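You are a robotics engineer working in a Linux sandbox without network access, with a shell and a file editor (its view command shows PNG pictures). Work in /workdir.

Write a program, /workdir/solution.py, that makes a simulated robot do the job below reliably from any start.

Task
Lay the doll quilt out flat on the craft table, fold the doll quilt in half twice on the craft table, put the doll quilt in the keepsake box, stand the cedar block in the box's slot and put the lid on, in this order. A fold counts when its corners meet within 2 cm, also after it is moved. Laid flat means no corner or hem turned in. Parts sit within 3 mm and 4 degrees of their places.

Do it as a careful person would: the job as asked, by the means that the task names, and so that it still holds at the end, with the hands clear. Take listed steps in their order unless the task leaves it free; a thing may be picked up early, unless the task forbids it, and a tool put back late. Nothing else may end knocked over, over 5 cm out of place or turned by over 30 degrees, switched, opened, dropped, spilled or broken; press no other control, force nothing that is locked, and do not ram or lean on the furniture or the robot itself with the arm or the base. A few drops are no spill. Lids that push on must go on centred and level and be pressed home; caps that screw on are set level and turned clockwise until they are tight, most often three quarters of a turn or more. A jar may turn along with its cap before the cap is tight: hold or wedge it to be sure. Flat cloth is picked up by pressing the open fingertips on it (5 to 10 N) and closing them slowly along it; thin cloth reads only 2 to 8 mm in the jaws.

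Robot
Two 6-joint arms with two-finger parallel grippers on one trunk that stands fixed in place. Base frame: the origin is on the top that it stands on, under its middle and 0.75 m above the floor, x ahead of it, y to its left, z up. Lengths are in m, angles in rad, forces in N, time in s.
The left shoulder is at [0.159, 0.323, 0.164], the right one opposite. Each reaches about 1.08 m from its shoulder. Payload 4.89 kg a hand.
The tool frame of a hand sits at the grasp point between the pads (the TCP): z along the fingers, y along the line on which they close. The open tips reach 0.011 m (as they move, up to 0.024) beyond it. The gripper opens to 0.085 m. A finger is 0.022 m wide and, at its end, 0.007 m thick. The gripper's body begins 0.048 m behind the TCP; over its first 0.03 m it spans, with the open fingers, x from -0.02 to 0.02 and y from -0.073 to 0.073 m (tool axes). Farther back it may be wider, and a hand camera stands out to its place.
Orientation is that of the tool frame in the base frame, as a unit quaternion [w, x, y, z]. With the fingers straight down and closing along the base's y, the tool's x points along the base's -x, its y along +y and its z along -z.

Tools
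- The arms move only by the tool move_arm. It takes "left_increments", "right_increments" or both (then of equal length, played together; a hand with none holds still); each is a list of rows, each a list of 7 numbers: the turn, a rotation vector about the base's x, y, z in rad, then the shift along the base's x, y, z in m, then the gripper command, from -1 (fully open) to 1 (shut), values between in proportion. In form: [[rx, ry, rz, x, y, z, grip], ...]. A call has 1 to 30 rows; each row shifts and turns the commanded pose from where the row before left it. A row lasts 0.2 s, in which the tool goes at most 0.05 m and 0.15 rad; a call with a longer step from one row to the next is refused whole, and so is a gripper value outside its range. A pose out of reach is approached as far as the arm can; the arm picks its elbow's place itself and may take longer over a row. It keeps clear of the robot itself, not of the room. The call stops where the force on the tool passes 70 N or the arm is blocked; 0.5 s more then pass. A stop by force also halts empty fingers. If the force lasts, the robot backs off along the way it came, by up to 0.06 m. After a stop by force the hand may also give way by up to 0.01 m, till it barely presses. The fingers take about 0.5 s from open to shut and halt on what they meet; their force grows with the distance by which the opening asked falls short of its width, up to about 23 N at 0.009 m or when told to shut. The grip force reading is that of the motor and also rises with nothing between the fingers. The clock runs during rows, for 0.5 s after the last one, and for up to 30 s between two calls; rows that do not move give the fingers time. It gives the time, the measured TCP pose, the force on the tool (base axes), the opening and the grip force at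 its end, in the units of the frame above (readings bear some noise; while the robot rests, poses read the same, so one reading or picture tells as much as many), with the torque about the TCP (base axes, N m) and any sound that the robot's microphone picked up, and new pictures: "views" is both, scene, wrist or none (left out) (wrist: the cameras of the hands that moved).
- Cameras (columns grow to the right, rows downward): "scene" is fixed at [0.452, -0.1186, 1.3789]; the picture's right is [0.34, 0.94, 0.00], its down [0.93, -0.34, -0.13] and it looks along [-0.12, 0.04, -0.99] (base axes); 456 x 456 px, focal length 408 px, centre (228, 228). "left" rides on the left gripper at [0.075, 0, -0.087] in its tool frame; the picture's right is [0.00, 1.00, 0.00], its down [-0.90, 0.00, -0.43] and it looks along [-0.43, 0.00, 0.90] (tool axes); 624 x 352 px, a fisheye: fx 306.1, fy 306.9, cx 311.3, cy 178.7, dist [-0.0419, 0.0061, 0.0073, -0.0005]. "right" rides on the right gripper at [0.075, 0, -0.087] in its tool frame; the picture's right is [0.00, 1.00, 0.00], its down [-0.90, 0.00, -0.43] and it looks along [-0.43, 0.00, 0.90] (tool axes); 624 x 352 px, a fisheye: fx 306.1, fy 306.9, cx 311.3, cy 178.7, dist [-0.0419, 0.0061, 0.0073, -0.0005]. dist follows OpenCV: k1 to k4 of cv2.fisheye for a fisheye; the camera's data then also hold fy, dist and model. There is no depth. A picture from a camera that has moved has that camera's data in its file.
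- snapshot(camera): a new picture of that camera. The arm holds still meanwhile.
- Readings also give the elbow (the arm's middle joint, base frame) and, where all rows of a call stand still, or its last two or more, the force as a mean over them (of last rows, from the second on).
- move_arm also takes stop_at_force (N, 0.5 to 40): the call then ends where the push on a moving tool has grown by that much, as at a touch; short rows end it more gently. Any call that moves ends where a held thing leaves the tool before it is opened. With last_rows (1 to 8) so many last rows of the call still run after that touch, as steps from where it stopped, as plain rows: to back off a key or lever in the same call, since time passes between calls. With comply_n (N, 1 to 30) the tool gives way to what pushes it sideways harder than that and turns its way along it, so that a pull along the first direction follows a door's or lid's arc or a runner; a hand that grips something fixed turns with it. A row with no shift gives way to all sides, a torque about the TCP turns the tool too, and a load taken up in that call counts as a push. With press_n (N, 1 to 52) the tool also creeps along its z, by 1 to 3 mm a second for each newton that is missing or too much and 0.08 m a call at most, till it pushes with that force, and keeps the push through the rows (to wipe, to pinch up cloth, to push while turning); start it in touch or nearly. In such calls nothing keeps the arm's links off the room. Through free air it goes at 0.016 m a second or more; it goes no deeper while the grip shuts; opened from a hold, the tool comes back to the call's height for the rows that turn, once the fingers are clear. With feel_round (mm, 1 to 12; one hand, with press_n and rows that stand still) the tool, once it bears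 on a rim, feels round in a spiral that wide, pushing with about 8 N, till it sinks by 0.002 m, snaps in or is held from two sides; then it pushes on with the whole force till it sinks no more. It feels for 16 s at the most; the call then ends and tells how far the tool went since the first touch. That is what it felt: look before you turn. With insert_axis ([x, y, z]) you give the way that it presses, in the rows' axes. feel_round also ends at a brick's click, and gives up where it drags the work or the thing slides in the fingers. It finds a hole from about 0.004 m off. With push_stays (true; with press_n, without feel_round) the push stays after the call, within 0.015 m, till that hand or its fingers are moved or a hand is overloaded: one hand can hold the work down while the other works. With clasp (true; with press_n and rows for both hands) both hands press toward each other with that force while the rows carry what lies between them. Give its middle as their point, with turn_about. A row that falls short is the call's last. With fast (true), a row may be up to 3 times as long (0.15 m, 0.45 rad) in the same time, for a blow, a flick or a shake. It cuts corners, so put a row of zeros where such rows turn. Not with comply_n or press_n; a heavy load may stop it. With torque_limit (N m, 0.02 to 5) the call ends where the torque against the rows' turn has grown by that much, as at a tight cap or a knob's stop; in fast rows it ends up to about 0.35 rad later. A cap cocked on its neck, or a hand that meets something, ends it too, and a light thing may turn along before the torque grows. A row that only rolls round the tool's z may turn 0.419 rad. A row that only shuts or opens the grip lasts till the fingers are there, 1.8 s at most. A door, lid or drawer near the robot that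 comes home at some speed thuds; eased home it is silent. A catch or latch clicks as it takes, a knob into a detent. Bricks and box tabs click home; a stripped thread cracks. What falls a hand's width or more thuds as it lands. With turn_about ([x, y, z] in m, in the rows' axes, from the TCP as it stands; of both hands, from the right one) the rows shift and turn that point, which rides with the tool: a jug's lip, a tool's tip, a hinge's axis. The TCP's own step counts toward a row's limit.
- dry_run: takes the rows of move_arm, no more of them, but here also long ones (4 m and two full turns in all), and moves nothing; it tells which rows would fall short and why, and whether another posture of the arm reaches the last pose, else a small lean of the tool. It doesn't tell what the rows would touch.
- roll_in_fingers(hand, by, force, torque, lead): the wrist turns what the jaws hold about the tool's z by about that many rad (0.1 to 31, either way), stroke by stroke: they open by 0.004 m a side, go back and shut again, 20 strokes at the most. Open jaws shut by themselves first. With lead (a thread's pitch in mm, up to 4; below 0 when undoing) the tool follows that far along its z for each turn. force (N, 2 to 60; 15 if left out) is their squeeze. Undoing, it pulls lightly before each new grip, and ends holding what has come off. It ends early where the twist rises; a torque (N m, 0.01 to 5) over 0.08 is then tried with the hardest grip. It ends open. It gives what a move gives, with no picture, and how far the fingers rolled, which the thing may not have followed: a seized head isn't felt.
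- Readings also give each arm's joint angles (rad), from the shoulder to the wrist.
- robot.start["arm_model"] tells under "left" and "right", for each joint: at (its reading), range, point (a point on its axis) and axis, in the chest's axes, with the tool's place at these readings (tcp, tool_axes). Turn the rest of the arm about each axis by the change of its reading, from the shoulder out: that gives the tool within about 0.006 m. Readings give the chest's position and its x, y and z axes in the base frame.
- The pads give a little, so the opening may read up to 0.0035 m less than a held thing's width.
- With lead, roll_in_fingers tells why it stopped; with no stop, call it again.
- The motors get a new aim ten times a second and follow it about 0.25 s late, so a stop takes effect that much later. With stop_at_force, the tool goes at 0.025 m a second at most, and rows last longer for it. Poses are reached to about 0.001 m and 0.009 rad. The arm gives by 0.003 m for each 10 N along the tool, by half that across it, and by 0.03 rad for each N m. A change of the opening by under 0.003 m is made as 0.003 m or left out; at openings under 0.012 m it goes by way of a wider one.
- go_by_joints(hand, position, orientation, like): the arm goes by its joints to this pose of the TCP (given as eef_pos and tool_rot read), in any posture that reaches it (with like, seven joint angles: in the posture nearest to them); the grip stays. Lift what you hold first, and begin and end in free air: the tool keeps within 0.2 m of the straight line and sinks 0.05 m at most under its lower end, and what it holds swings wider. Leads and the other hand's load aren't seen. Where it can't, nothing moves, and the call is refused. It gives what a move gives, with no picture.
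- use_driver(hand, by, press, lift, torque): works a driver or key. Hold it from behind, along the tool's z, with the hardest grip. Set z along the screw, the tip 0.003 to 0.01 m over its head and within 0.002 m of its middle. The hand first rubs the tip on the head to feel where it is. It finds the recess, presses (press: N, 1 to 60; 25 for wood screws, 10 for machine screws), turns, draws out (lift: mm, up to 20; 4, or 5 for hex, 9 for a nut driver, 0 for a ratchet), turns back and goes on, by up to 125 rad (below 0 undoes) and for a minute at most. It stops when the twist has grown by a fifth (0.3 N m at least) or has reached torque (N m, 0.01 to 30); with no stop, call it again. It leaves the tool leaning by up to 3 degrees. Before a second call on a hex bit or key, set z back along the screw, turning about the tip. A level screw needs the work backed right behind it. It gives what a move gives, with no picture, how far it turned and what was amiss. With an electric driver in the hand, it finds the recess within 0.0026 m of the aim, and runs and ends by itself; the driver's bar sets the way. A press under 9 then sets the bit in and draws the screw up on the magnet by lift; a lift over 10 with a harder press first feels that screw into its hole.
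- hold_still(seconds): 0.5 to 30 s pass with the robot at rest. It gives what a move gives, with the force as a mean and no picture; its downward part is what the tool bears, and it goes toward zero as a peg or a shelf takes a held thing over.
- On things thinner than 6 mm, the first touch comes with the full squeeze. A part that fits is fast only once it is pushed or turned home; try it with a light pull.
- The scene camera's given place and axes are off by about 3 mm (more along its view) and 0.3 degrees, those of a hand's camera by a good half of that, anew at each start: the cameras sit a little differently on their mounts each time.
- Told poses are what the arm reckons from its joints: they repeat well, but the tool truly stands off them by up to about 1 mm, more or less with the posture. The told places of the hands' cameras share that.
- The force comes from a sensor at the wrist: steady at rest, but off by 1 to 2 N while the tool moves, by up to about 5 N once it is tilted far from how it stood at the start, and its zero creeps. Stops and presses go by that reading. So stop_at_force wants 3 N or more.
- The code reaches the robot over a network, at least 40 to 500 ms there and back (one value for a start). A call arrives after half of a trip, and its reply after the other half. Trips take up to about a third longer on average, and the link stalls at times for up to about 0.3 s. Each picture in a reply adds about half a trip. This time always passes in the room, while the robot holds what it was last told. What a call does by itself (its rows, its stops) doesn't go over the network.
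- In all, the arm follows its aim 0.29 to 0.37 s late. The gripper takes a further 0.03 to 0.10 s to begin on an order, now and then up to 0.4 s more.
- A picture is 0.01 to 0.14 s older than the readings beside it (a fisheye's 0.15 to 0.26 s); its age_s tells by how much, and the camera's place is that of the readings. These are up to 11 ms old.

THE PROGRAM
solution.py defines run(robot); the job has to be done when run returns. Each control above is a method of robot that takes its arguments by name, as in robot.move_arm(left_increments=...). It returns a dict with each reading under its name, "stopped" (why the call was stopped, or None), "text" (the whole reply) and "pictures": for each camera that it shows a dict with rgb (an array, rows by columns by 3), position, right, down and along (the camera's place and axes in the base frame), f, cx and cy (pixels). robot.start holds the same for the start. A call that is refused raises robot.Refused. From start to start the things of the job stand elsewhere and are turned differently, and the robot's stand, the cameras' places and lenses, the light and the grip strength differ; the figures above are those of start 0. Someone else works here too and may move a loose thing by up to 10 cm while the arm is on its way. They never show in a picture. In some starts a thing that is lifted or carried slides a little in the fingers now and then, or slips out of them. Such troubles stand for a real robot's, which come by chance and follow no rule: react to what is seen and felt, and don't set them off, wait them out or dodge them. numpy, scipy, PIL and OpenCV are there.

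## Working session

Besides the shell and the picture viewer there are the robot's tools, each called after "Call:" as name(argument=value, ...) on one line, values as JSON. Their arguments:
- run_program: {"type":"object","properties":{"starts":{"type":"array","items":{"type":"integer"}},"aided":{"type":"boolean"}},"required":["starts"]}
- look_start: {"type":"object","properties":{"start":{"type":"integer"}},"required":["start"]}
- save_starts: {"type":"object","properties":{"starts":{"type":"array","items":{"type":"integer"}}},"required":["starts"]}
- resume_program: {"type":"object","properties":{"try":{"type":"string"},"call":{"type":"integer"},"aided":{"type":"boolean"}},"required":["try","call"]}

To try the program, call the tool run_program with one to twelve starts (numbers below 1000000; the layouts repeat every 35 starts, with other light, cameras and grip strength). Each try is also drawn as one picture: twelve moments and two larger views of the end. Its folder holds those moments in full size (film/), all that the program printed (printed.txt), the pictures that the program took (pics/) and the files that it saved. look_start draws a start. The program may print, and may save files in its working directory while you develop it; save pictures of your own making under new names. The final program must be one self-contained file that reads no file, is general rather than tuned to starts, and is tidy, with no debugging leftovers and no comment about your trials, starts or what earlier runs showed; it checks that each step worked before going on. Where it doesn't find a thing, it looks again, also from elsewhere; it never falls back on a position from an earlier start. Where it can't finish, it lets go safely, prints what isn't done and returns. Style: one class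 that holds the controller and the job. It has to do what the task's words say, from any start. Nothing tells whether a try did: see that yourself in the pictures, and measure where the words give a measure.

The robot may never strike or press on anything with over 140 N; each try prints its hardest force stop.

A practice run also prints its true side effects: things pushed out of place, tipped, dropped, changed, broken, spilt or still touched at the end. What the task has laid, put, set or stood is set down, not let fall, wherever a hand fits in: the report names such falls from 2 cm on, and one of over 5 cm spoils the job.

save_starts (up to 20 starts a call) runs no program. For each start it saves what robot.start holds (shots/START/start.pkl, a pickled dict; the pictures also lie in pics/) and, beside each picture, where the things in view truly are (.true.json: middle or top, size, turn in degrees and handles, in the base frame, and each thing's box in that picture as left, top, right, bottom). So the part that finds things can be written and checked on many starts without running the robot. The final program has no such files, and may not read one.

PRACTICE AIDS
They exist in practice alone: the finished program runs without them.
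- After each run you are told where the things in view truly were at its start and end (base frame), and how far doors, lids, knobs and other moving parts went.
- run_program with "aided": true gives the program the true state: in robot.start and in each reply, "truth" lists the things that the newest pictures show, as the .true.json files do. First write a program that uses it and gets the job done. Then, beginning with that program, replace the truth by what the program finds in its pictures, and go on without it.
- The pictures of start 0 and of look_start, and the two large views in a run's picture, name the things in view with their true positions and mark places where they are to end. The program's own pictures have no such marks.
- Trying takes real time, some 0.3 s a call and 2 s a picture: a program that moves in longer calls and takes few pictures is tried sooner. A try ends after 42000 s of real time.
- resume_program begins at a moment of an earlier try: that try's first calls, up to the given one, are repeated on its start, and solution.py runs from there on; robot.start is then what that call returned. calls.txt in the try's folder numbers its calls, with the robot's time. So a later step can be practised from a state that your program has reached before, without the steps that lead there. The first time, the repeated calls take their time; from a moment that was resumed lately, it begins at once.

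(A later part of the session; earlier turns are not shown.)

```bash
cd /workdir && cat dev/core.py dev/base.py dev/exp.py
```

```text
import numpy as np, pickle, os, time, cv2
from scipy.spatial.transform import Rotation
np.set_printoptions(precision=3,suppress=True,linewidth=200)
HANDS=('left','right')
DOWN=np.diag([-1.,1,-1])
CAM=np.array([0.075,0,-0.087])
def attitude(yaw,pitch=0.,roll=0.):
    return Rotation.from_euler('ZYX',[yaw,pitch,roll],degrees=True).as_matrix()@DOWN
def grip(w): return 1.0 if w<=0 else float(np.clip(1-2*w/0.085,-1,1))
def wrap(a,period=360.): return (a+period/2)%period-period/2
def unit(a): return np.array([np.cos(np.radians(a)),np.sin(np.radians(a))])
def bearing(v): return float(np.degrees(np.arctan2(v[1],v[0])))
def project(pic,P):
    d=np.asarray(P,float)-pic['position']
    x,y,z=d@pic['right'],d@pic['down'],d@pic['along']
    if pic.get('model')=='fisheye':
        r=np.hypot(x,y)+1e-12; t=np.arctan2(r,z); k=pic['dist']; t2=t*t
        s=t*(1+t2*(k[0]+t2*(k[1]+t2*(k[2]+t2*k[3]))))/r
    else: s=1/np.maximum(z,1e-6)
    return np.stack([pic['cx']+pic['f']*x*s-0.5,pic['cy']+pic.get('fy',pic['f'])*y*s-0.5],-1)
def rays(pic,uv):
    uv=np.asarray(uv,float)+0.5
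    x=(uv[...,0]-pic['cx'])/pic['f'];y=(uv[...,1]-pic['cy'])/pic.get('fy',pic['f'])
    z=np.ones_like(x)
    if pic.get('model')=='fisheye':
        r=np.hypot(x,y)+1e-12;t=r.copy();k=pic['dist']
        for _ in range(6):
            t2=t*t;t=r/(1+t2*(k[0]+t2*(k[1]+t2*(k[2]+t2*k[3]))))
        x,y,z=x*np.sin(t)/r,y*np.sin(t)/r,np.cos(t)
    d=x[...,None]*pic['right']+y[...,None]*pic['down']+z[...,None]*pic['along']
    return d/np.linalg.norm(d,axis=-1,keepdims=True)
def onplane(pic,uv,z):
    d=rays(pic,uv);return pic['position']+d*((z-pic['position'][2])/d[...,2])[...,None]
def ortho(pic,c,half,res,z=0.,img=None):
    hx,hy=(half,half) if np.isscalar(half) else half
    xs=c[0]+np.arange(-hx,hx,res);ys=c[1]+np.arange(-hy,hy,res)
    X,Y=np.meshgrid(xs,ys,indexing='ij')
    uv=project(pic,np.stack([X,Y,np.full_like(X,z)],-1)).astype(np.float32)
    return cv2.remap(pic['rgb'] if img is None else img,uv[...,0],uv[...,1],cv2.INTER_CUBIC)
class C:
    def __init__(s,r):
        s.robot=r;s.state=r.start;s.n=0;s.t0=time.time();s.truth=r.start.get('truth')
        if 'left_opening' not in s.state: s.state=r.hold_still(seconds=0.5)
        s.jaw={h:(0. if s.state[h+'_opening']<0.012 else s.state[h+'_opening']) for h in HANDS}
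    def heading(s,h,p):
        side=1 if h=='left' else -1
        d=np.array(p[:2])-[0.06,0.42*side]
        return bearing(d)+side*np.degrees(np.arcsin(min(1,0.133/np.linalg.norm(d))))
    def yaw_for(s,h,p,yaw,period=360.):
        hd=s.heading(h,p);return hd+wrap(yaw-hd,period)
    def pose(s,h):
        q=s.state[h+'_tool_rot'];R=Rotation.from_quat(q[1:]+q[:1]).as_matrix()
        y,p,r=Rotation.from_matrix(R@DOWN).as_euler('ZYX',degrees=True)
        j=np.degrees(s.state[h+'_joint angles']);ref=(j[6]-j[0])*(1 if h=='left' else -1)
        return np.array([*s.state[h+'_eef_pos'],ref+wrap(y-ref),p,r])
    def send(s,rows,**kw):
        n=len(next(iter(rows.values())))
        for i in range(0,n,30):
            s.state=s.robot.move_arm(**{h+'_increments':[[float(x) for x in r] for r in v[i:i+30]] for h,v in rows.items()},**kw)
            if s.state.get('truth'): s.truth=s.state['truth']
            for l in s.state['text'].split('\n'):
                if 'reach' in l or 'sound' in l or 'heard' in l: print('   !',l)
            if s.state['stopped']:
                if 'as was asked' not in s.state['stopped']: print('   stopped',s.state['stopped'][:110])
                return False
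        return True
    def move(s,speed=0.22,wait=0,jaw=None,opts={},**paths):
        paths={h:np.atleast_2d(np.array(v,float)) for h,v in paths.items()}
        paths={h:np.vstack([s.pose(h),np.pad(v,((0,0),(0,6-v.shape[1])))]) for h,v in paths.items()}
        for h in paths:
            if jaw is not None: s.jaw[h]=jaw
        cost=np.max([np.maximum(np.linalg.norm(np.diff(v[:,:3],axis=0),axis=1)/(0.2*speed),np.linalg.norm(np.diff(v[:,3:],axis=0),axis=1)/7.5) for v in paths.values()],axis=0)
        rows={}
        for h,v in paths.items():
            P=[v[0]]
            for a,b,c in zip(v[:-1],v[1:],cost):
                n=max(1,int(np.ceil(c)));P+=[a+(b-a)*k/n for k in range(1,n+1)]
            P+=[P[-1]]*wait
            rows[h]=[[*Rotation.from_matrix(attitude(*b[3:])@attitude(*a[3:]).T).as_rotvec(),*(b-a)[:3],grip(s.jaw[h])] for a,b in zip(P[:-1],P[1:])]
        return s.send(rows,**opts)
    def shift(s,hands,d,**kw):
        return s.move(**{h:s.pose(h)+np.pad(d,(0,6-len(d))) for h in hands},**kw)
    def campose(s,c,yaw,tilt=0.):
        pitch=25.5-tilt
        return np.array([*(np.array(c)-attitude(yaw,pitch)@CAM),yaw,pitch,0])
    def q(s):
        r=[x for x in s.truth if x['name']=='doll quilt']
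        return r[0] if r else None
    def T(s,name):
        r=[x for x in s.truth if x['name']==name]
        return r[-1] if r else None
    def st(s,tag=''):
        o=s.state
        print(f"{tag} t={o['clock']} r={time.time()-s.t0:.0f}",*[f"{h[0]}: {np.round(s.pose(h)[:3],3)}{np.round(s.pose(h)[3:]).astype(int)} f{np.array(o[h+'_wrist_force'])} w{o[h+'_opening']}" for h in HANDS])
    def snap(s,c,name='',quiet=False):
        o=s.robot.snapshot(camera=c)
        if o.get('truth'): s.truth=o['truth']
        s.n+=1
        o['pose']={h:s.pose(h) for h in HANDS};o['jaw']={h:s.state[h+'_opening'] for h in HANDS}
        pickle.dump(o,open(f'p{s.n:02d}_{name}.pkl','wb'))
        q=s.q() if s.truth else None
        if q and not quiet: print(s.n,name,c,q['own_corners'],q['lies_open'],q['top_z'],{k:v for k,v in q.items() if k not in('name','centre','corners','own_corners','lies_open','top_z')})
        return o['pictures'][c]
    def touch(s,h,depth=0.03,force=4):
        return not s.shift([h],[0,0,-depth],opts=dict(stop_at_force=force))
    def pinch(s,hands,press=7,n=6):
        rows={h:[[0]*6+[g] for g in np.linspace(grip(s.jaw[h]),1,n+1)[1:]]+[[0]*6+[1]]*2 for h in hands}
        for h in hands: s.jaw[h]=0
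        return s.send(rows,press_n=press)
import numpy as np, pickle, os, time
from scipy.spatial.transform import Rotation as Rot
np.set_printoptions(precision=3,suppress=True,linewidth=200)
DOWN=np.diag([-1.,1,-1])
def ori(yaw=0,pitch=0,roll=0):
    return Rot.from_euler('z',yaw,degrees=True).as_matrix()@Rot.from_euler('y',pitch,degrees=True).as_matrix()@Rot.from_euler('x',roll,degrees=True).as_matrix()@DOWN
def G(w): return float(np.clip(1-2*w/0.085,-1,1))
class B:
    def __init__(s,r,g=None):
        s.r=r;s.o=r.start;s.n=0;s.t0=time.time();s.truth=r.start.get('truth')
        if 'left_opening' not in s.o: s.o=r.hold_still(seconds=0.5)
        s.g={h:(1 if s.o[h+'_gripper_force']>10 else G(s.o[h+'_opening'])) for h in ('left','right')}
    def pose(s,h):
        q=s.o[h+'_tool_rot'];return np.array(s.o[h+'_eef_pos']),Rot.from_quat([q[1],q[2],q[3],q[0]]).as_matrix()
    def raw(s,rows,**kw):
        n=len(next(iter(rows.values())))
        for i in range(0,n,30):
            s.o=s.r.move_arm(**{h+'_increments':[[float(x) for x in r] for r in v[i:i+30]] for h,v in rows.items()},**kw)
            for h,v in rows.items(): s.g[h]=v[i:i+30][-1][6]
            if s.o.get('truth'): s.truth=s.o['truth']
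            for l in s.o['text'].split('\n'):
                if 'reach' in l or 'sound' in l or 'heard' in l: print('   !',l)
            if s.o['stopped']: print('   stopped',s.o['stopped'][:110]);break
        return s.o
    def path(s,pts,step=0.04,hold=0,kw={}):
        rows={h:[] for h in pts[0]}
        cur={h:s.pose(h) for h in rows}; gg=dict(s.g)
        for t in pts:
            d={};n=1
            for h,(p,R,g) in t.items():
                p0,R0=cur[h]
                p=p0 if p is None else np.array(p,float); R=R0 if R is None else R
                dp=p-p0; dr=Rot.from_matrix(R@R0.T).as_rotvec()
                cur[h]=(p,R)
                if g is not None: gg[h]=g
                d[h]=(dr,dp); n=max(n,int(np.ceil(np.linalg.norm(dp)/step)),int(np.ceil(np.linalg.norm(dr)/0.14)))
            for h,(dr,dp) in d.items(): rows[h]+=[list(dr/n)+list(dp/n)+[gg[h]]]*n
        for h in rows: rows[h]+=[[0]*6+[gg[h]]]*hold
        return s.raw(rows,**kw)
    def go(s,step=0.04,hold=0,kw={},**t):
        return s.path([t],step,hold,kw)
    def q(s):
        r=[x for x in s.truth if x['name']=='doll quilt']
        return r[0] if r else None
    def T(s,name): return [x for x in s.truth if x['name']==name][-1]
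    def st(s,tag=''):
        o=s.o
        print(f"{tag} t={o['clock']} real={time.time()-s.t0:.0f}",*[f"{h[0]}: p{np.array(o[h+'_eef_pos'])} f{np.array(o[h+'_wrist_force'])} w{o[h+'_opening']} g{o[h+'_gripper_force']}" for h in ('left','right')])
    def snap(s,c,name=''):
        o=s.r.snapshot(camera=c)
        if o.get('truth'): s.truth=o['truth']
        s.n+=1
        pickle.dump(o,open(f'p{s.n:02d}_{name}.pkl','wb'))
        q=s.q() if s.truth else None
        if q: print(s.n,name,c,q['own_corners'],q['lies_open'],q['top_z'],{k:v for k,v in q.items() if k not in('name','centre','corners','own_corners','lies_open','top_z')})
        return o
    def pinch(s,hands,press=7,n=6):
        rows={h:[[0]*6+[g] for g in np.linspace(s.g[h],1,n+1)[1:]]+[[0]*6+[1]]*2 for h in hands}
        return s.raw(rows,press_n=press)
from core import *
def pair(c,phi,w,z,yaws,roll=0):
    n=unit(phi+90); n=n if n[1]>0 else -n
    return dict(left=[*(c+n*w),z,*yaws[0]],right=[*(c-n*w),z,*yaws[1]])
def cat(*ps): return {h:[p[h] for p in ps] for h in HANDS}
def grab(b,h,p,yaw,w=0.045,n=6,roll=0,snap=True,z=0.045):
    for k in range(3):
        b.move(**{h:[*p,z,yaw,0,roll]},jaw=w,speed=0.15)
        b.touch(h,0.04)
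        z0=b.pose(h)[2];f=b.state[h+'_wrist_force']
        b.pinch([h],n=n)
        print(h,'touch',round(z0,4),f,'->',round(b.pose(h)[2],4),b.state[h+'_wrist_force'],b.state[h+'_opening'],b.state['clock'])
        if snap: b.snap(h,'pinch',True)
        if b.state[h+'_opening']>0.0008:
            b.shift([h],[0,0,0.003]);return True
        b.shift([h],[0,0,0.02])
def corners(b): return np.array(b.q()['own_corners'])[:,:2]
def nrm(v): return v/np.linalg.norm(v)
def variant():
    f='/workdir/dev/counter';n=int(open(f).read());open(f,'w').write(str(n+1));return n
def grab2(b,h,p,yaw,w=0.045,n=6,press=7,pitch=0):
    b.move(**{h:[*p,0.045,yaw,pitch,0]},jaw=w,speed=0.15)
    b.touch(h,0.04);z0=b.pose(h)[2]
    b.pinch([h],n=n,press=press)
    print(h,'touch',round(z0,4),'->',round(b.pose(h)[2],4),b.state[h+'_wrist_force'],b.state[h+'_opening'],b.state['clock'])
def P(c,a,w,z,t=0):
    return dict(left=[*(np.array(c)+unit(a)*w),z,a-180,-t,0],right=[*(np.array(c)-unit(a)*w),z,a,-t,0])
def lay(b,end,a,sgn,w,t=0,z0=0.):
    u=unit(a+90*sgn);e=np.array(end)
    return b.move(**cat(*[P(e-u*d,a,w,z+z0,t) for d,z in [(.25,.25),(.23,.215),(.15,.16),(.03,.04),(0,.031)]]),speed=0.12)
def load(b,h,zero):
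    R=attitude(*b.pose(h)[3:])
    f=np.array(b.state[h+'_wrist_force'])-zero[0];t=np.array(b.state[h+'_torque'])-zero[1]
    return f[2],(R.T@t)[0]
def edge(b,h,p,yaw,out,w=0.04,tilt=3,press=7,n=5):
    # p on the edge, out = outward unit vector
    s=np.sign(unit(yaw+90)@out)
    c=p-out*(w/2-0.004)
    b.move(**{h:[*c,0.04,yaw,0,-s*tilt]},jaw=w,speed=0.15,wait=2)
    zero=np.array(b.state[h+'_wrist_force']),np.array(b.state[h+'_torque'])
    b.touch(h,0.04);z0=b.pose(h)[2]
    b.send({h:[[0]*6+[grip(w)]]*3},press_n=press)
    f,t=load(b,h,zero)
    print(h,'touch',round(z0,4),'load',round(f,1),'lever toward out (mm)',round(-s*t/f*1000,1))
    b.snap(h,'touch',True)
    b.pinch([h],n=n,press=press)
    print('  ->',round(b.pose(h)[2],4),b.state[h+'_wrist_force'],b.state[h+'_opening'],b.state['clock'])
    b.snap(h,'pinch')
    p=b.pose(h);p[2]+=0.004;p[5]=0
    b.move(**{h:p},wait=2);print('  ->',b.state[h+'_opening'])
def edge2(b,h,p,yaw,out,w=0.042,tilt=4,press=7,n=5,gap=0.005,follow=1.0):
    s=np.sign(unit(yaw+90)@out)
    c=p-out*(w/2-gap)
    b.move(**{h:[*c,0.04,yaw,0,-s*tilt]},jaw=w,speed=0.15,wait=2)
    zero=np.array(b.state[h+'_wrist_force']),np.array(b.state[h+'_torque'])
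    b.touch(h,0.04);z0=b.pose(h)[2]
    f,t=load(b,h,zero)
    print(h,'touch',round(z0,4),'load',round(f,1),'lever',round(-s*t/f*1000,1),end=' ')
    b.snap(h,'touch',True)
    d=-out*w/2/n*follow
    rows=[[0]*6+[grip(w)]]*2+[[0,0,0,*d,0,g] for g in np.linspace(grip(w),1,n+1)[1:]]+[[0]*6+[1]]*2
    b.jaw[h]=0;b.send({h:rows},press_n=press)
    print('->',round(b.pose(h)[2],4),b.state[h+'_wrist_force'],b.state[h+'_opening'],b.state['clock'],end=' ')
    p=b.pose(h);p[2]+=0.004;p[5]=0
    b.move(**{h:p},wait=2);print('->',b.state[h+'_opening'])
    b.snap(h,'pinch')
def ext(w): return 0.024-0.057+np.sqrt(0.057**2-(w/2-0.006)**2)
def raw(b,h,rows): return b.send({h:rows})
def grab3(b,h,p,yaw,w=0.06,press=10,step=0.004,level=3,last=0.014):
    b.move(**{h:[*p,ext(w)+0.016,yaw]},jaw=w,speed=0.15,wait=2)
    zero=np.array(b.state[h+'_wrist_force']),np.array(b.state[h+'_torque'])
    b.touch(h,0.04);z0=b.pose(h)[2];g=grip(w)
    f,t=load(b,h,zero)
    raw(b,h,[[0,0,0,0,0,-0.0003*(press-f),g]]+[[0]*6+[g]]*2)
    log=[]
    for k in range(level+1):
        f,t=load(b,h,zero);log.append((round(float(f),1),round(float(t/f*1000))))
        if k==level or abs(t/f)<0.005: break
        ax=attitude(*b.pose(h)[3:])[:,0]
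        raw(b,h,[[*(ax*t/f*0.5),0,0,-0.0003*(press-f),g]]+[[0]*6+[g]]*2)
    ws=list(np.arange(w,last-1e-6,-step))+[0.]
    e=[ext(x) for x in ws]+[ext(0)]
    rows=[[0,0,0,0,0,e[i+1]-e[i]+1e-5,grip(x)] for i,x in enumerate(ws)]+[[0]*6+[1]]*1
    b.jaw[h]=0;raw(b,h,rows)
    o=b.state[h+'_opening'];f,t=load(b,h,zero)
    raw(b,h,[[0,0,0,0,0,0.0003*f+0.002,1]]+[[0]*6+[1]]*1)
    print(h[0],round(z0,4),log,'->',round(f,1),o,b.state[h+'_opening'],end=' ')
def settle(b,h,zero,g,press,level=3):
    f,t=load(b,h,zero)
    raw(b,h,[[0,0,0,0,0,-0.0003*(press-f),g]]+[[0]*6+[g]]*2)
    for k in range(level+1):
        f,t=load(b,h,zero)
        if k==level or abs(t)<0.006*f: break
        ax=attitude(*b.pose(h)[3:])[:,0]
        raw(b,h,[[*(ax*np.clip(t/f,-.03,.03)*0.35),0,0,-0.0003*(press-f),g]]+[[0]*6+[g]]*2)
    return f
def gather(b,h,w,w1,step=0.004):
    ws=list(np.linspace(w,w1,int(round((w-w1)/step))+1))
    e=[ext(x) for x in ws];e+=[e[-1]]
    raw(b,h,[[0,0,0,0,0,e[i+1]-e[i]+1e-5,grip(x)] for i,x in enumerate(ws)])
def grab4(b,h,p,yaw,stages=((0.06,0.014),),press=10,end=4,snap=False):
    for k,(w,w1) in enumerate(stages):
        if k: b.shift([h],[0,0,0.005])
        b.move(**{h:[*p,ext(w)+(0.016 if k==0 else 0.008),yaw]},jaw=w,speed=0.15,wait=2)
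        zero=np.array(b.state[h+'_wrist_force']),np.array(b.state[h+'_torque'])
        b.touch(h,0.04)
        settle(b,h,zero,grip(w),press)
        gather(b,h,w,w1);b.jaw[h]=w1
        print('gathered',b.state[h+'_opening'],end=' ')
        if snap: b.snap(h,'gath',True)
    f,t=load(b,h,zero);g=grip(w1)
    raw(b,h,[[0,0,0,0,0,0.0003*(f-end),g],[0]*6+[g],[0,0,0,0,0,1e-4,1],[0]*6+[1]]);b.jaw[h]=0
    print('shut',round(load(b,h,zero)[0],1),b.state[h+'_opening'],end=' ')
    raw(b,h,[[0,0,0,0,0,0.003,1]]+[[0]*6+[1]]*1)
    print('up',b.state[h+'_opening'],end=' ')
def grabboth(b,pts,yaws,w=0.085,press=8,end=4,w1=0.013,step=0.005,tilt={},snap=False):
    b.move(**{h:[*pts[h],ext(w)+0.022,yaws[h]] for h in pts},jaw=w,speed=0.15,wait=2)
    zero={h:(np.array(b.state[h+'_wrist_force']),np.array(b.state[h+'_torque'])) for h in pts}
    for h in pts: b.touch(h,0.04)
    for k in range(3):
        L={h:load(b,h,zero[h]) for h in pts};rows={}
        if k and all(abs(t)<0.006*f and abs(f-press)<2.5 for f,t in L.values()): break
        for h,(f,t) in L.items():
            ax=attitude(*b.pose(h)[3:])[:,0]
            rows[h]=[[*(ax*np.clip(t/max(f,3),-.03,.03)*0.35*(k>0)),0,0,-0.0003*(press-f),grip(w)]]+[[0]*6+[grip(w)]]*2
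        b.send(rows)
    print('z',[round(b.pose(h)[2]-ext(w),4) for h in pts],[(round(float(f),1),round(float(t/f*1000))) for f,t in (load(b,h,zero[h]) for h in pts)],end=' ')
    ws=list(np.linspace(w,w1,int(round((w-w1)/step))+1));e=[ext(x) for x in ws];e+=[e[-1]]
    b.send({h:[[0,0,0,0,0,e[i+1]-e[i]+1e-5,grip(x)] for i,x in enumerate(ws)] for h in pts})
    op=lambda:[b.state[h+'_opening'] for h in pts]
    L={h:load(b,h,zero[h]) for h in pts};g=grip(w1)
    print('gath',op(),[round(float(f),1) for f,t in L.values()],end=' ')
    b.send({h:[[0,0,0,0,0,0.0003*(L[h][0]-end),g],[0]*6+[g],[0,0,0,0,0,1e-4,1],[0]*6+[1]] for h in pts})
    for h in pts: b.jaw[h]=0
    print('shut',op(),end=' ')
    b.send({h:[[0,0,0,0,0,0.003,1],[0]*6+[1]] for h in pts});print('up',op())
    if snap:
        for h in pts: b.snap(h,'pinch',True)
def spread(b,tag,cam='scene'):
    b.snap(cam,tag,True);c=np.array(b.q()['own_corners'])
    print(tag,np.round(c.mean(0),3),np.round((c-c.mean(0))*1000).astype(int).tolist(),'max',round(max(np.linalg.norm(x-y) for x in c for y in c)*1000),'top',b.q()['top_z'],b.q()['lies_open'],[b.state[h+'_opening'] for h in HANDS])
def edge3(b,h,p,out,W=0.04,gap=0.003,D=0.002,press=7,follow=1.,w1=0.013,end=4,step=0.004,yaw=None):
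    # p on the edge; D = height of inner tip over outer tip
    if yaw is None: yaw=b.yaw_for(h,p,bearing(out)-90,180)
    s=np.sign(unit(yaw+90)@out)
    def at(w,z):
        t=np.arcsin(D/(max(w,w1)+0.007));R=attitude(yaw,0,-s*np.degrees(t))
        inner=np.array([*(p-out*(W-gap)+out*(W-w)/2*(1-follow)),z+D])
        return np.array([*(inner+s*R[:,1]*w/2-R[:,2]*ext(w)),yaw,0,-s*np.degrees(t)])
    b.move(**{h:at(W,0.014)},jaw=W,speed=0.15,wait=2)
    zero=np.array(b.state[h+'_wrist_force']),np.array(b.state[h+'_torque'])
    b.touch(h,0.03);g=grip(W)
    f,t=load(b,h,zero);raw(b,h,[[0,0,0,0,0,-0.0003*(press-f),g]]+[[0]*6+[g]]*2)
    f,t=load(b,h,zero);z=b.pose(h)[2]-at(W,0)[2]
    log=f'z {z*1000:.1f} f {f:.1f} lev {-s*t/f*1000:.0f}'
    ws=list(np.linspace(W,w1,int(round((W-w1)/step))+1));Q=[at(w,0) for w in ws];Q+=[Q[-1]]
    raw(b,h,[[*Rotation.from_matrix(attitude(*q1[3:])@attitude(*q0[3:]).T).as_rotvec(),*((q1-q0)[:3]+[0,0,1e-5]),grip(w)] for q0,q1,w in zip(Q[:-1],Q[1:],ws)])
    f,t=load(b,h,zero);g=grip(w1);log+=f' | f {f:.1f} lev {-s*t/f*1000:.0f} {b.state[h+"_opening"]}'
    raw(b,h,[[0,0,0,*(-out*w1/2*follow),0.0003*(f-end),g],[0,0,0,0,0,1e-4,1],[0]*6+[1],[0]*6+[1]]);b.jaw[h]=0
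    log+=f' shut {b.state[h+"_opening"]}'
    q=b.pose(h);q[2]+=0.004;q[5]=0;b.move(**{h:q},wait=1)
    return log+f' up {b.state[h+"_opening"]}'
def edge4(b,pts,yaws,out,W=0.04,gap=0.003,D=0.003,press=10,w1=0.013,end=7,step=0.004,bias=0.005,hold=0.):
    S={h:np.sign(unit(yaws[h]+90)@out) for h in pts};Ds={h:D for h in pts};Z={h:0.012 for h in pts}
    def at(h,w):
        t=np.degrees(np.arcsin(Ds[h]/(max(w,w1)+0.007)));R=attitude(yaws[h],0,-S[h]*t)
        inner=np.array([*(pts[h]-out*(W-gap)),Z[h]+Ds[h]/2])
        return np.array([*(inner+S[h]*R[:,1]*w/2-R[:,2]*ext(w)),yaws[h],0,-S[h]*t])
    def row(q0,q1,w): return [*Rotation.from_matrix(attitude(*q1[3:])@attitude(*q0[3:]).T).as_rotvec(),*((q1-q0)[:3]+[0,0,1e-5]),grip(w)]
    b.move(**{h:at(h,W) for h in pts},jaw=W,speed=0.15,wait=2)
    zero={h:(np.array(b.state[h+'_wrist_force']),np.array(b.state[h+'_torque'])) for h in pts}
    for h in pts:
        z=b.pose(h)[2];b.touch(h,0.03);Z[h]+=b.pose(h)[2]-z
    log={h:[] for h in pts}
    def felt(h):
        f,t=load(b,h,zero[h]);lev=-S[h]*t/max(f,3);log[h].append(f'{f:.0f}/{lev*1000:.0f}');return f,lev
    for k in range(5):
        L={h:felt(h) for h in pts};rows={}
        if k==4 or k and all(abs(l-bias)<0.008 and abs(f-press)<2.5 for f,l in L.values()): break
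        for h,(f,l) in L.items():
            q0=at(h,W);Z[h]-=0.0003*(press-f)
            if k: Ds[h]-=np.clip(l-bias,-.03,.03)*0.02
            rows[h]=[row(q0,at(h,W),W)]+[[0]*6+[grip(W)]]*2
        b.send(rows)
    for h in pts: log[h].append(f'D {Ds[h]*1000:.1f}')
    ws=list(np.linspace(W,w1,int(round((W-w1)/step))+1))
    b.send({h:[row(at(h,w),at(h,wn),w) for w,wn in zip(ws,ws[1:]+ws[-1:])] for h in pts})
    L={h:felt(h) for h in pts}
    g=grip(hold)
    b.send({h:[[0,0,0,*(-out*(w1-max(hold,.003))/2),0.0003*(L[h][0]-end),grip(w1)],[0]*6+[grip(w1)],[0,0,0,0,0,1e-4,g],[0]*6+[g],[0]*6+[g]] for h in pts})
    for h in pts: b.jaw[h]=hold;log[h]+=[b.state[h+'_opening'],b.state[h+'_gripper_force']]
    b.move(**{h:[*(b.pose(h)[:3]+[0,0,0.004]),yaws[h],0,0] for h in pts},wait=1)
    for h in pts: print('  ',h[0],*log[h][-5:],b.state[h+'_opening'])
def tips(m,u,a,w,s,z,t=0):
    d=P(m+u*s,a,w,z);sg=1 if attitude(a-180,0,30)[:2,2]@u<0 else -1
    d['left'][5]=sg*t;d['right'][5]=-sg*t
    for h in d:
        R=attitude(*d[h][3:]);d[h][:3]=np.array([*d[h][:2],z])-R[:,2]*0.024
    return d
def hump(b,h,p,yaw,W=0.064,w1=0.04,press=6):
    b.move(**{h:[*p,ext(W)+0.016,yaw]},jaw=W,speed=0.15,wait=2)
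    zero=np.array(b.state[h+'_wrist_force']),np.array(b.state[h+'_torque'])
    b.touch(h,0.04);settle(b,h,zero,grip(W),press);z=b.pose(h)[2]-ext(W)
    gather(b,h,W,w1);b.jaw[h]=w1
    b.shift([h],[0,0,0.006],wait=1);b.shift([h],[0,0,0.05])
    return z
def tipat(p,z,yaw,out,roll,w):
    # pose with the pad edge of the outer finger at (p,z)
    s=np.sign(unit(yaw+90)@out);R=attitude(yaw,0,-s*roll)
    return np.array([*(np.array([*p,z])-s*R[:,1]*w/2-R[:,2]*ext(w)),yaw,0,-s*roll])
def rowof(q0,q1,w): return [*Rotation.from_matrix(attitude(*q1[3:])@attitude(*q0[3:]).T).as_rotvec(),*((q1-q0)[:3]+[0,0,1e-5]),grip(w)]
def scoop(b,h,p,yaw,out,slide,depth=0.02,roll=45,W=0.042,z=0.0065):
    b.move(**{h:[tipat(p+out*0.02,0.05,yaw,out,roll,W),tipat(p+out*0.015,z,yaw,out,roll,W)]},jaw=W,speed=0.12,wait=1);b.snap(h,'before',True)
    p=p-out*depth
    b.move(**{h:[tipat(p,z,yaw,out,roll,W),tipat(p+slide,z,yaw,out,roll,W)]},speed=0.04,wait=1);b.snap(h,'in',True);f=b.state[h+'_wrist_force']
    ws=list(np.linspace(W,0.012,5))+[0.003]
    Q=[tipat(p+slide,z+0.001,yaw,out,roll,w) for w in ws]
    raw(b,h,[rowof(q0,q1,w) for q0,q1,w in zip(Q[:-1],Q[1:],ws)]+[[0]*6+[1]]*3);b.jaw[h]=0
    b.snap(h,'shut',True);print(h,f,b.state[h+'_opening'],b.state[h+'_wrist_force'])
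def leaned(tip,spin,lean,w=0.,side=None):
    # lean: horizontal vector (deg) toward which the body leans; tip = point between the finger ends
    lean=np.array(lean,float);R=Rotation.from_rotvec([-lean[1],lean[0],0],degrees=True).as_matrix()@attitude(spin)
    y,p,r=Rotation.from_matrix(R@DOWN).as_euler('ZYX',degrees=True)
    return np.array([*(np.array(tip)-R[:,2]*ext(w)),spin+wrap(y-spin),p,r])
```

```bash
cd /workdir && cat dev/fold1.py dev/fold2.py dev/transfer.py dev/lay_box.py runs/062_start31/solution.py; cat dev/show.py dev/grid.py dev/mont.py dev/data.py; ls runs/070_start25; cat runs/070_start25/calls.txt | tail -60
```

```text
import sys;sys.path.insert(0,'/workdir/dev')
from exp import *
def P(c,a,w,z,t=0):
    # a = bearing from right hand to left hand
    return dict(left=[*(np.array(c)+unit(a)*w),z,a-180,-t,0],right=[*(np.array(c)-unit(a)*w),z,a,-t,0])
def lay(b,end,a,sgn,w,t=0,z0=0.):
    u=unit(a+90*sgn);e=np.array(end)
    return b.move(**cat(*[P(e-u*d,a,w,z+z0,t) for d,z in [(.25,.25),(.23,.215),(.15,.16),(.03,.04),(0,.031)]]),speed=0.12)
def run(robot):
    b=C(robot)
    w=np.linalg.norm((b.pose('left')-b.pose('right'))[:2])/2
    b.move(**cat(*[P([0.55-0.13*k/6,0.09+0.05*k/6],90+15*k,w,0.27) for k in range(7)]));b.st()
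    lay(b,[0.42,-0.01],180,1,w)
    b.shift(HANDS,[0,0,0],jaw=0.02,wait=2)
    b.shift(HANDS,[0,-0.03,0.015],speed=0.08)
    b.shift(HANDS,[0,0,0.1])
    b.move(right=[0.4,-0.35,0.3,90],jaw=0.085)
    b.move(left=b.campose([0.47,0.06,0.42],0),jaw=0.085)
    b.snap('left','fold1');b.st()
    c=corners(b);m=c.mean(0);u=nrm(c[1]+c[2]-c[0]-c[3]);v=np.array([u[1],-u[0]]);a=bearing(v)
    pl=m-v*0.02;pr=m-v*0.162
    b.move(left=[*pl,0.1,a-180],right=[*pr,0.1,a],jaw=0.045)
    grab2(b,'left',pl,a-180,0.045,6,14);b.snap('left','pinch')
    b.shift(['left'],[0,0,0.004])
    grab2(b,'right',pr,a,0.045,6,14);b.snap('right','pinch')
    b.shift(HANDS,[0,0,0.03]);b.st()
    b.move(left=b.pose('left')+[*(v*0.02),0,0,0,0],opts=dict(stop_at_force=3));b.st()
    b.shift(HANDS,[0,0,0.19],speed=0.12);b.st();b.snap('left','hang');b.snap('right','hang')
    w=np.linalg.norm((b.pose('left')-b.pose('right'))[:2])/2
    lay(b,[0.35,0.06],90,1,w,z0=0.002);b.st()
    b.snap('left','down')
    b.shift(HANDS,[0,0,0],jaw=0.025,wait=2);b.snap('left','open')
    b.shift(HANDS,[0,0,0.06],speed=0.08)
    b.snap('left','up');b.snap('right','up')
import sys;sys.path.insert(0,'/workdir/dev')
from exp import *
def ends(b):
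    c=corners(b);o=np.argsort(c[:,0]);return c[o[:2]].mean(0),c[o[2:]].mean(0)
def run(robot):
    b=C(robot);b.snap('left','s',True)
    n,f=ends(b);u=nrm(f-n);v=np.array([-u[1],u[0]]);a=bearing(v)
    K=f-v*0.184-u*0.022;y=a-90
    b.move(left=[0.55,0.25,0.15,a-180],right=[*K,0.1,y],jaw=0.04)
    edge4(b,dict(right=K),dict(right=y),-v,0.034,D=0.003,gap=0.004)
    k=K+v*0.031
    b.move(right=[leaned([*(k+v*0.02),0.04],y,-v*15),leaned([*(k+v*0.02),0.085],y,-v*35)],speed=0.1);spread(b,'lifted','right')
    n,f=ends(b);p=k+v*0.055;p+=u*((f-p)@u);e=f-v*0.02-u*0.027;W=0.07;yl=a-180;R=48
    b.move(left=[tipat(p+u*0.03,0.03,yl,u,R,W),tipat(p+u*0.015,0.0065,yl,u,R,W)],jaw=W)
    b.move(left=[tipat(p-u*0.03,0.0065,yl,u,R,W)],speed=0.05);b.snap('right','in',True)
    b.move(left=tipat((p-u*0.03)*0.7+e*0.3,0.016,yl,u,R,W),speed=0.05);b.snap('right','mid',True)
    b.move(left=tipat(e,0.016,yl,u,R,W),speed=0.05);spread(b,'traced','left')
    ws=list(np.linspace(W,0.012,6))+[0.003];Q=[tipat(e,0.016,yl,u,R,w) for w in ws]
    raw(b,'left',[rowof(q0,q1,w) for q0,q1,w in zip(Q[:-1],Q[1:],ws)]+[[0]*6+[1]]*3);b.jaw['left']=0
    spread(b,'shut','left')
    n,f=ends(b);u=nrm(f-n);v=np.array([-u[1],u[0]]);tab=0.026
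    e1=n-v*0.02+u*(tab-0.003);k1=n-v*(0.184-0.028)+u*0.022;k0=e-v*0.136+u*0.003
    b.move(right=leaned([*k0,0.02],y,-v*35),speed=0.1)
    T=[0.12,0.25,0.375,0.5,0.625,0.75,0.88,1]
    H=lambda t:0.016+0.1*min(t,1-t)*2
    path=lambda T:dict(left=[leaned([*(e+(e1-e)*t),H(t)],yl,u*(R-(R+25)*t)) for t in T],right=[leaned([*(k0+(k1-k0)*t),H(t)+0.002],y+180*t,-v*(35+15*np.sin(np.pi*t))) for t in T])
    b.move(**path(T[:4]),speed=0.1);spread(b,'top','right')
    b.move(**path(T[4:]),speed=0.1);spread(b,'down','left');b.snap('right','down',True)
    b.shift(HANDS,[0,0,0.003],jaw=0.018,wait=2)
    b.move(left=b.pose('left')+[*(-u*0.03),0.015,0,0,0],right=b.pose('right')+[*(-v*0.03),0.015,0,0,0],speed=0.06)
    b.shift(HANDS,[0,0,0.1])
    b.move(right=[0.4,-0.35,0.3,90],jaw=0.085)
    b.move(left=b.campose([0.33,0.06,0.25],0),jaw=0.085)
    spread(b,'fold2','left')
import sys;sys.path.insert(0,'/workdir/dev')
from exp import *
def run(robot):
    V=variant()
    b=C(robot);b.snap('left','s',True)
    c=corners(b);n=c.mean(0);ctr=np.array(b.q()['centre'][:2])
    d=nrm(ctr-n);u=unit(bearing(d)+45);v=np.array([-u[1],u[0]]);a=bearing(v)
    b.snap('scene','s',True);box=b.T('keepsake box')
    m=ctr+u*0.09
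    K=m-v*0.092-u*0.024;y=a-90
    b.move(left=[0.55,0.25,0.15,a-180],right=[*K,0.1,y],jaw=0.04)
    edge4(b,dict(right=K),dict(right=y),-v,0.036,D=0.004,gap=0.004)
    k=K+v*0.033
    b.move(right=[leaned([*(k+v*0.02),0.04],y,-v*15),leaned([*(k+v*0.02),0.085],y,-v*35)],speed=0.1);spread(b,'lifted','right')
    p=k+v*0.055;p+=u*((m-p)@u);e=m+v*0.07-u*0.027;W=0.07;yl=a-180;R=48
    b.move(left=[tipat(p+u*0.03,0.03,yl,u,R,W),tipat(p+u*0.015,0.0065,yl,u,R,W)],jaw=W);b.snap('left','pre',True)
    b.move(left=[tipat(p-u*0.03,0.0065,yl,u,R,W)],speed=0.05);b.snap('left','in',True)
    b.move(left=tipat((p-u*0.03)*0.7+e*0.3,0.016,yl,u,R,W),speed=0.05)
    b.move(left=tipat(e,0.016,yl,u,R,W),speed=0.05);spread(b,'traced','left')
    ws=list(np.linspace(W,0.012,6))+[0.003];Q=[tipat(e,0.016,yl,u,R,w) for w in ws]
    raw(b,'left',[rowof(q0,q1,w) for q0,q1,w in zip(Q[:-1],Q[1:],ws)]+[[0]*6+[1]]*3);b.jaw['left']=0
    spread(b,'shut','left')
    def H(c,A,z,t):
        u=unit(A-90);v=unit(A)
        return dict(left=leaned([*(c+v*0.065),z],A-180,u*R0*(1-t)),right=leaned([*(c-v*0.065),z+0.003],A-90+90*t,-v*(L0+(50-L0)*t)))
    R0,L0=48,35
    c0=e-v*0.065
    b.move(right=H(c0,a,0.02,0)['right'],speed=0.1)
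    b.move(**cat(H(c0-u*0.01,a,0.06,0.4),H(c0-u*0.04,a,0.13,0.8),H(c0-u*0.06,a,0.19,1),H(c0-u*0.06,a,0.26,1)),speed=0.1);spread(b,'hang','right');b.snap('left','hang',True)
    R0,L0=0,10
    bc=np.array(box['centre'][:2]);yb=box['yaw']
    g=bc-unit(yb+90)*0.019
    A=90+wrap(yb-90,90);w=unit(A-90)
    path=[(-0.17,0.26,1),(-0.17,0.215,1),(-0.10,0.195,1),(-0.04,0.145,0.8),(0.03,0.06,0.3),(0.07,0.02,0)]
    b.move(**H(g+w*path[0][0],A,0.26,1),speed=0.1,wait=4)
    for s,z,t in path[1:]:
        b.move(**H(g+w*s,A,z,t),speed=0.08);spread(b,'lay')
    b.shift(HANDS,[0,0,0.003],jaw=0.018,wait=2)
    b.move(left=b.pose('left')+[*(w*0.025),0.02,0,0,0],right=b.pose('right')+[*(-unit(A)*0.025),0.02,0,0,0],speed=0.05)
    b.shift(HANDS,[0,0,0.12])
    b.move(left=[0.4,0.35,0.3,-90],jaw=0.085)
    b.move(right=b.campose([*g,0.27],A-90),jaw=0.085)
    spread(b,'box','right')
import sys;sys.path.insert(0,'/workdir/dev')
from exp import *
def run(robot):
    V=variant()
    b=C(robot)
    def H(c,A,z,t):
        u=unit(A-90);v=unit(A)
        return dict(left=leaned([*(c+v*0.065),z],A-180,u*R0*(1-t)),right=leaned([*(c-v*0.065),z+0.003],A-90+90*t,-v*(L0+(50-L0)*t)))
    R0,L0=0,10
    bc=np.array([0.454,-0.303]);yb=-174
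    g=bc-unit(yb+90)*0.019
    A=90+wrap(yb-90,90);w=unit(A-90)
    if V==0: path=[(-0.17,0.17,1),(-0.10,0.15,1),(-0.04,0.105,0.7),(0.0,0.07,0.4),(0.05,0.024,0)]
    if V==1: path=[(-0.17,0.17,1),(-0.10,0.13,1),(-0.06,0.08,0.6),(-0.03,0.03,0.2),(0.05,0.024,0)]
    b.move(**H(g+w*path[0][0],A,0.26,1),speed=0.1,wait=4)
    for s,z,t in path:
        b.move(**H(g+w*s,A,z,t),speed=0.08);spread(b,'lay','left')
    b.shift(HANDS,[0,0,0.003],jaw=0.018,wait=2)
    b.move(left=b.pose('left')+[*(w*0.035),0.025,0,0,0],right=b.pose('right')+[*(-unit(A)*0.025),0.02,0,0,0],speed=0.05)
    b.shift(HANDS,[0,0,0.12])
    b.move(left=[0.4,0.35,0.3,-90],jaw=0.085)
    b.move(right=b.campose([*g,0.27],A-90),jaw=0.085)
    spread(b,'box','right')
import sys;sys.path.insert(0,'/workdir/dev')
from exp import *
def run(robot):
    V=variant()
    b=C(robot)
    b.move(right=[0.4,-0.35,0.3,90],jaw=0.085)
    b.move(left=b.campose([0.47,0.08,0.42],0),jaw=0.085);b.snap('left','s')
    c=corners(b);m=c.mean(0)
    i=min(range(4),key=lambda i:(c[i]+c[i-1])[0]);L,R=sorted([i,(i-1)%4],key=lambda k:-c[k][1])
    v=nrm(c[L]-c[R]);a=bearing(v);out=unit(a+90)
    if V==0:
        edge4(b,dict(left=c[L]-v*0.022,right=c[R]+v*0.022),dict(left=a-180,right=a),out,0.034,D=0.003,gap=0.004)
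    else:
        b.move(left=[*c[L],0.1,a-180],right=[*c[R],0.1,a],jaw=0.04)
        grab(b,'left',c[L]-v*0.02-out*0.028,a-180,0.04);grab(b,'right',c[R]+v*0.02-out*0.028,a,0.04)
    b.shift(HANDS,[0,0,0.04])
    l,r=b.pose('left'),b.pose('right');w=np.linalg.norm((l-r)[:2])/2;m=(l+r)[:2]/2
    b.move(**P(m+[0.05,0],90,w,0.15),speed=0.12)
    b.move(left=b.pose('left')+[0,0.1,0,0,0,0],opts=dict(stop_at_force=3));b.st()
    w=np.linalg.norm((b.pose('left')-b.pose('right'))[:2])/2;print(w)
    b.move(**cat(P([0.55,0.085],90,w,0.36),P([0.74,0.085],90,w,0.42)),speed=0.15);b.snap('left','hang')
    b.move(**cat(*[P([x,0.085],90,w,z) for x,z in[(0.74,0.35),(0.6,0.28),(0.42,0.13),(0.31,0.04),(0.28,0.031)]]),speed=0.12);b.snap('left','down')
    b.shift(HANDS,[0,0,0],jaw=0.02,wait=2)
    b.shift(HANDS,[-0.03,0,0.015],speed=0.08)
    b.shift(HANDS,[0,0,0.1])
    b.move(right=[0.4,-0.35,0.3,90],jaw=0.085)
    b.move(left=b.campose([0.47,0.08,0.42],0),jaw=0.085);b.snap('left','e')
import sys,glob,pickle,os
sys.path.insert(0,'/workdir/dev')
from mont import *
run=sorted(glob.glob(f'/workdir/runs/{sys.argv[1]}*'))[-1] if sys.argv[1]!='last' else sorted(glob.glob('/workdir/runs/*'))[-1]
cols=int(sys.argv[2]) if len(sys.argv)>2 else 3
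sc=float(sys.argv[3]) if len(sys.argv)>3 else 1
fs=sorted(glob.glob(run+'/p*.pkl'))
if len(sys.argv)>4: fs=[f for f in fs if int(os.path.basename(f)[1:].split('_')[0]) in [int(x) for x in sys.argv[4].split(',')]]
ims=[];lab=[]
for f in fs:
    o=pickle.load(open(f,'rb'))
    for c,p in o['pictures'].items():
        im=p['rgb'][:,:,::-1].copy()
        if c=='scene': im=im[52:404]
        ims.append(im);lab.append(os.path.basename(f)[:-4]+' '+c)
cv2.imwrite('/workdir/viz/a.png',mont(ims,cols,sc,lab))
import sys,glob,pickle,os,re
sys.path.insert(0,'/workdir/dev')
from mont import *
# grid.py RUN pattern cols scale
runs=sorted(glob.glob(f'/workdir/runs/{sys.argv[1]}*'),key=lambda d:(d.split('/')[-1][:3],int(re.search(r'start(\d+)',d).group(1))))
ims=[];lab=[]
for run in runs:
  for f in sorted(glob.glob(run+'/p*.pkl')):
    if not re.search(sys.argv[2],os.path.basename(f)): continue
    o=pickle.load(open(f,'rb'))
    for c,p in o['pictures'].items():
        im=p['rgb'][:,:,::-1].copy()
        if c=='scene': im=im[52:404]
        elif len(sys.argv)>5: im=im[:,int(sys.argv[5]):-int(sys.argv[5])]
        ims.append(im);lab.append(run.split('start')[1]+' '+os.path.basename(f)[:-4])
cv2.imwrite('/workdir/viz/a.png',mont(ims,int(sys.argv[3]),float(sys.argv[4]),lab))
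import cv2,numpy as np,sys
def mont(ims,cols,scale=1.0,labels=None):
    out=[]
    for i,im in enumerate(ims):
        im=cv2.resize(im,None,fx=scale,fy=scale,interpolation=cv2.INTER_AREA if scale<1 else cv2.INTER_CUBIC)
        if labels: cv2.putText(im,str(labels[i]),(4,16),0,0.5,(0,255,255),1,cv2.LINE_AA)
        out.append(im)
    H=max(i.shape[0] for i in out);W=max(i.shape[1] for i in out)
    rows=(len(out)+cols-1)//cols
    M=np.zeros((rows*H,cols*W,3),np.uint8)
    for i,im in enumerate(out):
        r,c=divmod(i,cols);M[r*H:r*H+im.shape[0],c*W:c*W+im.shape[1]]=im
    return M
import sys,glob,pickle,os
sys.path.insert(0,'/workdir/dev')
from core import *
from mont import *
def sv(i,n):
    d=glob.glob(f'/workdir/runs/00[89]_start{i}')+glob.glob(f'/workdir/runs/010_start{i}')
    o=pickle.load(open(glob.glob(d[0]+f'/p{n:02d}*.pkl')[0],'rb'))
    return next(iter(o['pictures'].values())),o
def svT(i):
    T={}
    for n in range(1,10):
        for x in sv(i,n)[1]['truth']:
            T[x['name']+('' if 'centre' in x else ' top')]=x
    return T
calls.txt
film
film.png
log.txt
p01_.pkl
p02_.pkl
p03_.pkl
p04_.pkl
p05_.pkl
p06_.pkl
p07_.pkl
p08_.pkl
p09_.pkl
p10_.pkl
p11_.pkl
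p12_.pkl
p13_.pkl
p14_.pkl
p15_.pkl
p16_.pkl
p17_.pkl
p18_.pkl
pics
printed.txt
solution.py
60 133.4 s snapshot
61 137.3 s move_arm
62 140.2 s move_arm
63 142.4 s move_arm
64 144.2 s move_arm
65 150.9 s move_arm
66 153.9 s move_arm
67 155.2 s move_arm
68 158.7 s move_arm
69 161.7 s move_arm
70 163.0 s move_arm
71 169.6 s move_arm
72 172.3 s move_arm
73 173.7 s move_arm
74 175.4 s move_arm
75 176.8 s move_arm
76 179.3 s move_arm
77 180.9 s move_arm
78 182.4 s move_arm
79 183.2 s move_arm
80 184.5 s move_arm
81 188.9 s move_arm
82 190.0 s hold_still
83 190.0 s snapshot
84 194.2 s move_arm
85 195.3 s hold_still
86 195.3 s snapshot
87 201.4 s move_arm
88 202.5 s hold_still
89 202.5 s snapshot
90 208.8 s move_arm
91 212.5 s move_arm
92 213.5 s hold_still
93 213.6 s snapshot
94 215.2 s move_arm
95 216.2 s hold_still
96 216.2 s snapshot
97 222.6 s move_arm
98 223.6 s hold_still
99 223.7 s snapshot
100 227.6 s move_arm
101 230.6 s move_arm
102 232.8 s move_arm
103 234.5 s move_arm
104 241.2 s move_arm
105 244.3 s move_arm
106 245.6 s move_arm
107 249.0 s move_arm
108 252.2 s move_arm
109 253.5 s move_arm
110 260.1 s move_arm
111 262.6 s move_arm
112 264.0 s move_arm
113 265.6 s move_arm
114 267.1 s move_arm
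115 269.6 s move_arm
116 271.2 s move_arm
117 272.6 s move_arm
118 273.5 s move_arm
119 274.8 s move_arm
```

View /workdir/runs/070_start25/film.png

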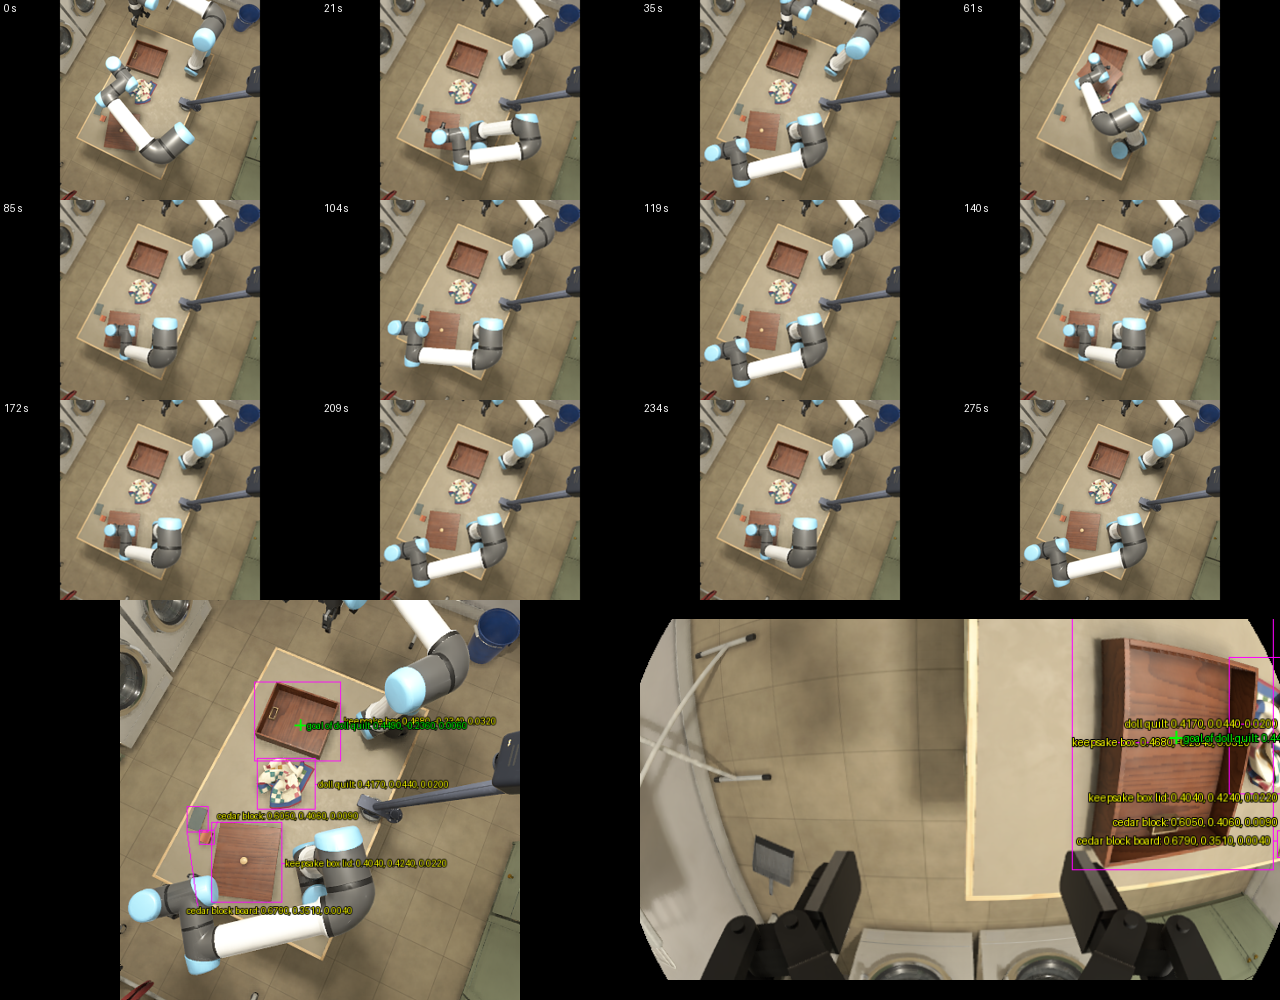

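```bash
cd /workdir && cat runs/070_start25/printed.txt; for s in 28 33 10 14 17; do echo == $s; cat runs/070_start$s/log.txt; done; ls runs/070_start25/film runs/070_start25/pics | head -50
```

```text
Trying again: the lid did not go onto the box
Trying again: the lid did not go onto the box
Trying again: the lid did not go onto the box
EXC RuntimeError('too many tries') ['run:30', 'run:6', 'persist:622']
== 28
touch 0.0102
pushed [ 0.6 -2.2 -2.5]
level 0.0030999999999999917 [1.  1.8 8. ]
touch 0.008000000000000007
pushed [-0.8 -1.4 -3.3]
level 0.0011000000000000038 [-0.4  0.8  2.1]
knob 0.10131666911692644
== 33
touch 0.0076999999999999985
pushed [-1.1 -2.  -3.1]
level 0.0007000000000000062 [1.1 1.  2.3]
knob 0.10071666911692645
== 10
touch 0.007800000000000001
pushed [-0.8 -2.5 -2.3]
level 0.0009000000000000119 [-0.7 -0.2  2.7]
knob 0.10091666911692646
== 14
touch 0.008000000000000007
pushed [-0.7 -1.2 -2.9]
level 0.0010000000000000148 [ 1.1 -0.5  3.6]
knob 0.10111666911692643
== 17
touch 0.007800000000000001
pushed [-1.3 -2.  -2.4]
level 0.000899999999999998 [ 0.4 -0.7  3.1]
knob 0.10121666911692645
runs/070_start25/film:
00_0s.png
01_21s.png
02_35s.png
03_61s.png
04_85s.png
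05_104s.png
06_119s.png
07_140s.png
08_172s.png
09_209s.png
10_234s.png
11_275s.png

runs/070_start25/pics:
000_left.json
000_left.png
000_right.json
000_right.png
000_scene.json
000_scene.png
006_left.json
006_left.png
010_left.json
010_left.png
014_left.json
014_left.png
019_right.json
019_right.png
023_right.json
023_right.png
027_right.json
027_right.png
057_left.json
057_left.png
061_left.json
061_left.png
065_left.json
065_left.png
070_right.json
070_right.png
074_right.json
074_right.png
078_right.json
078_right.png
106_left.json
106_left.png
110_left.json
110_left.png
113_left.json
```

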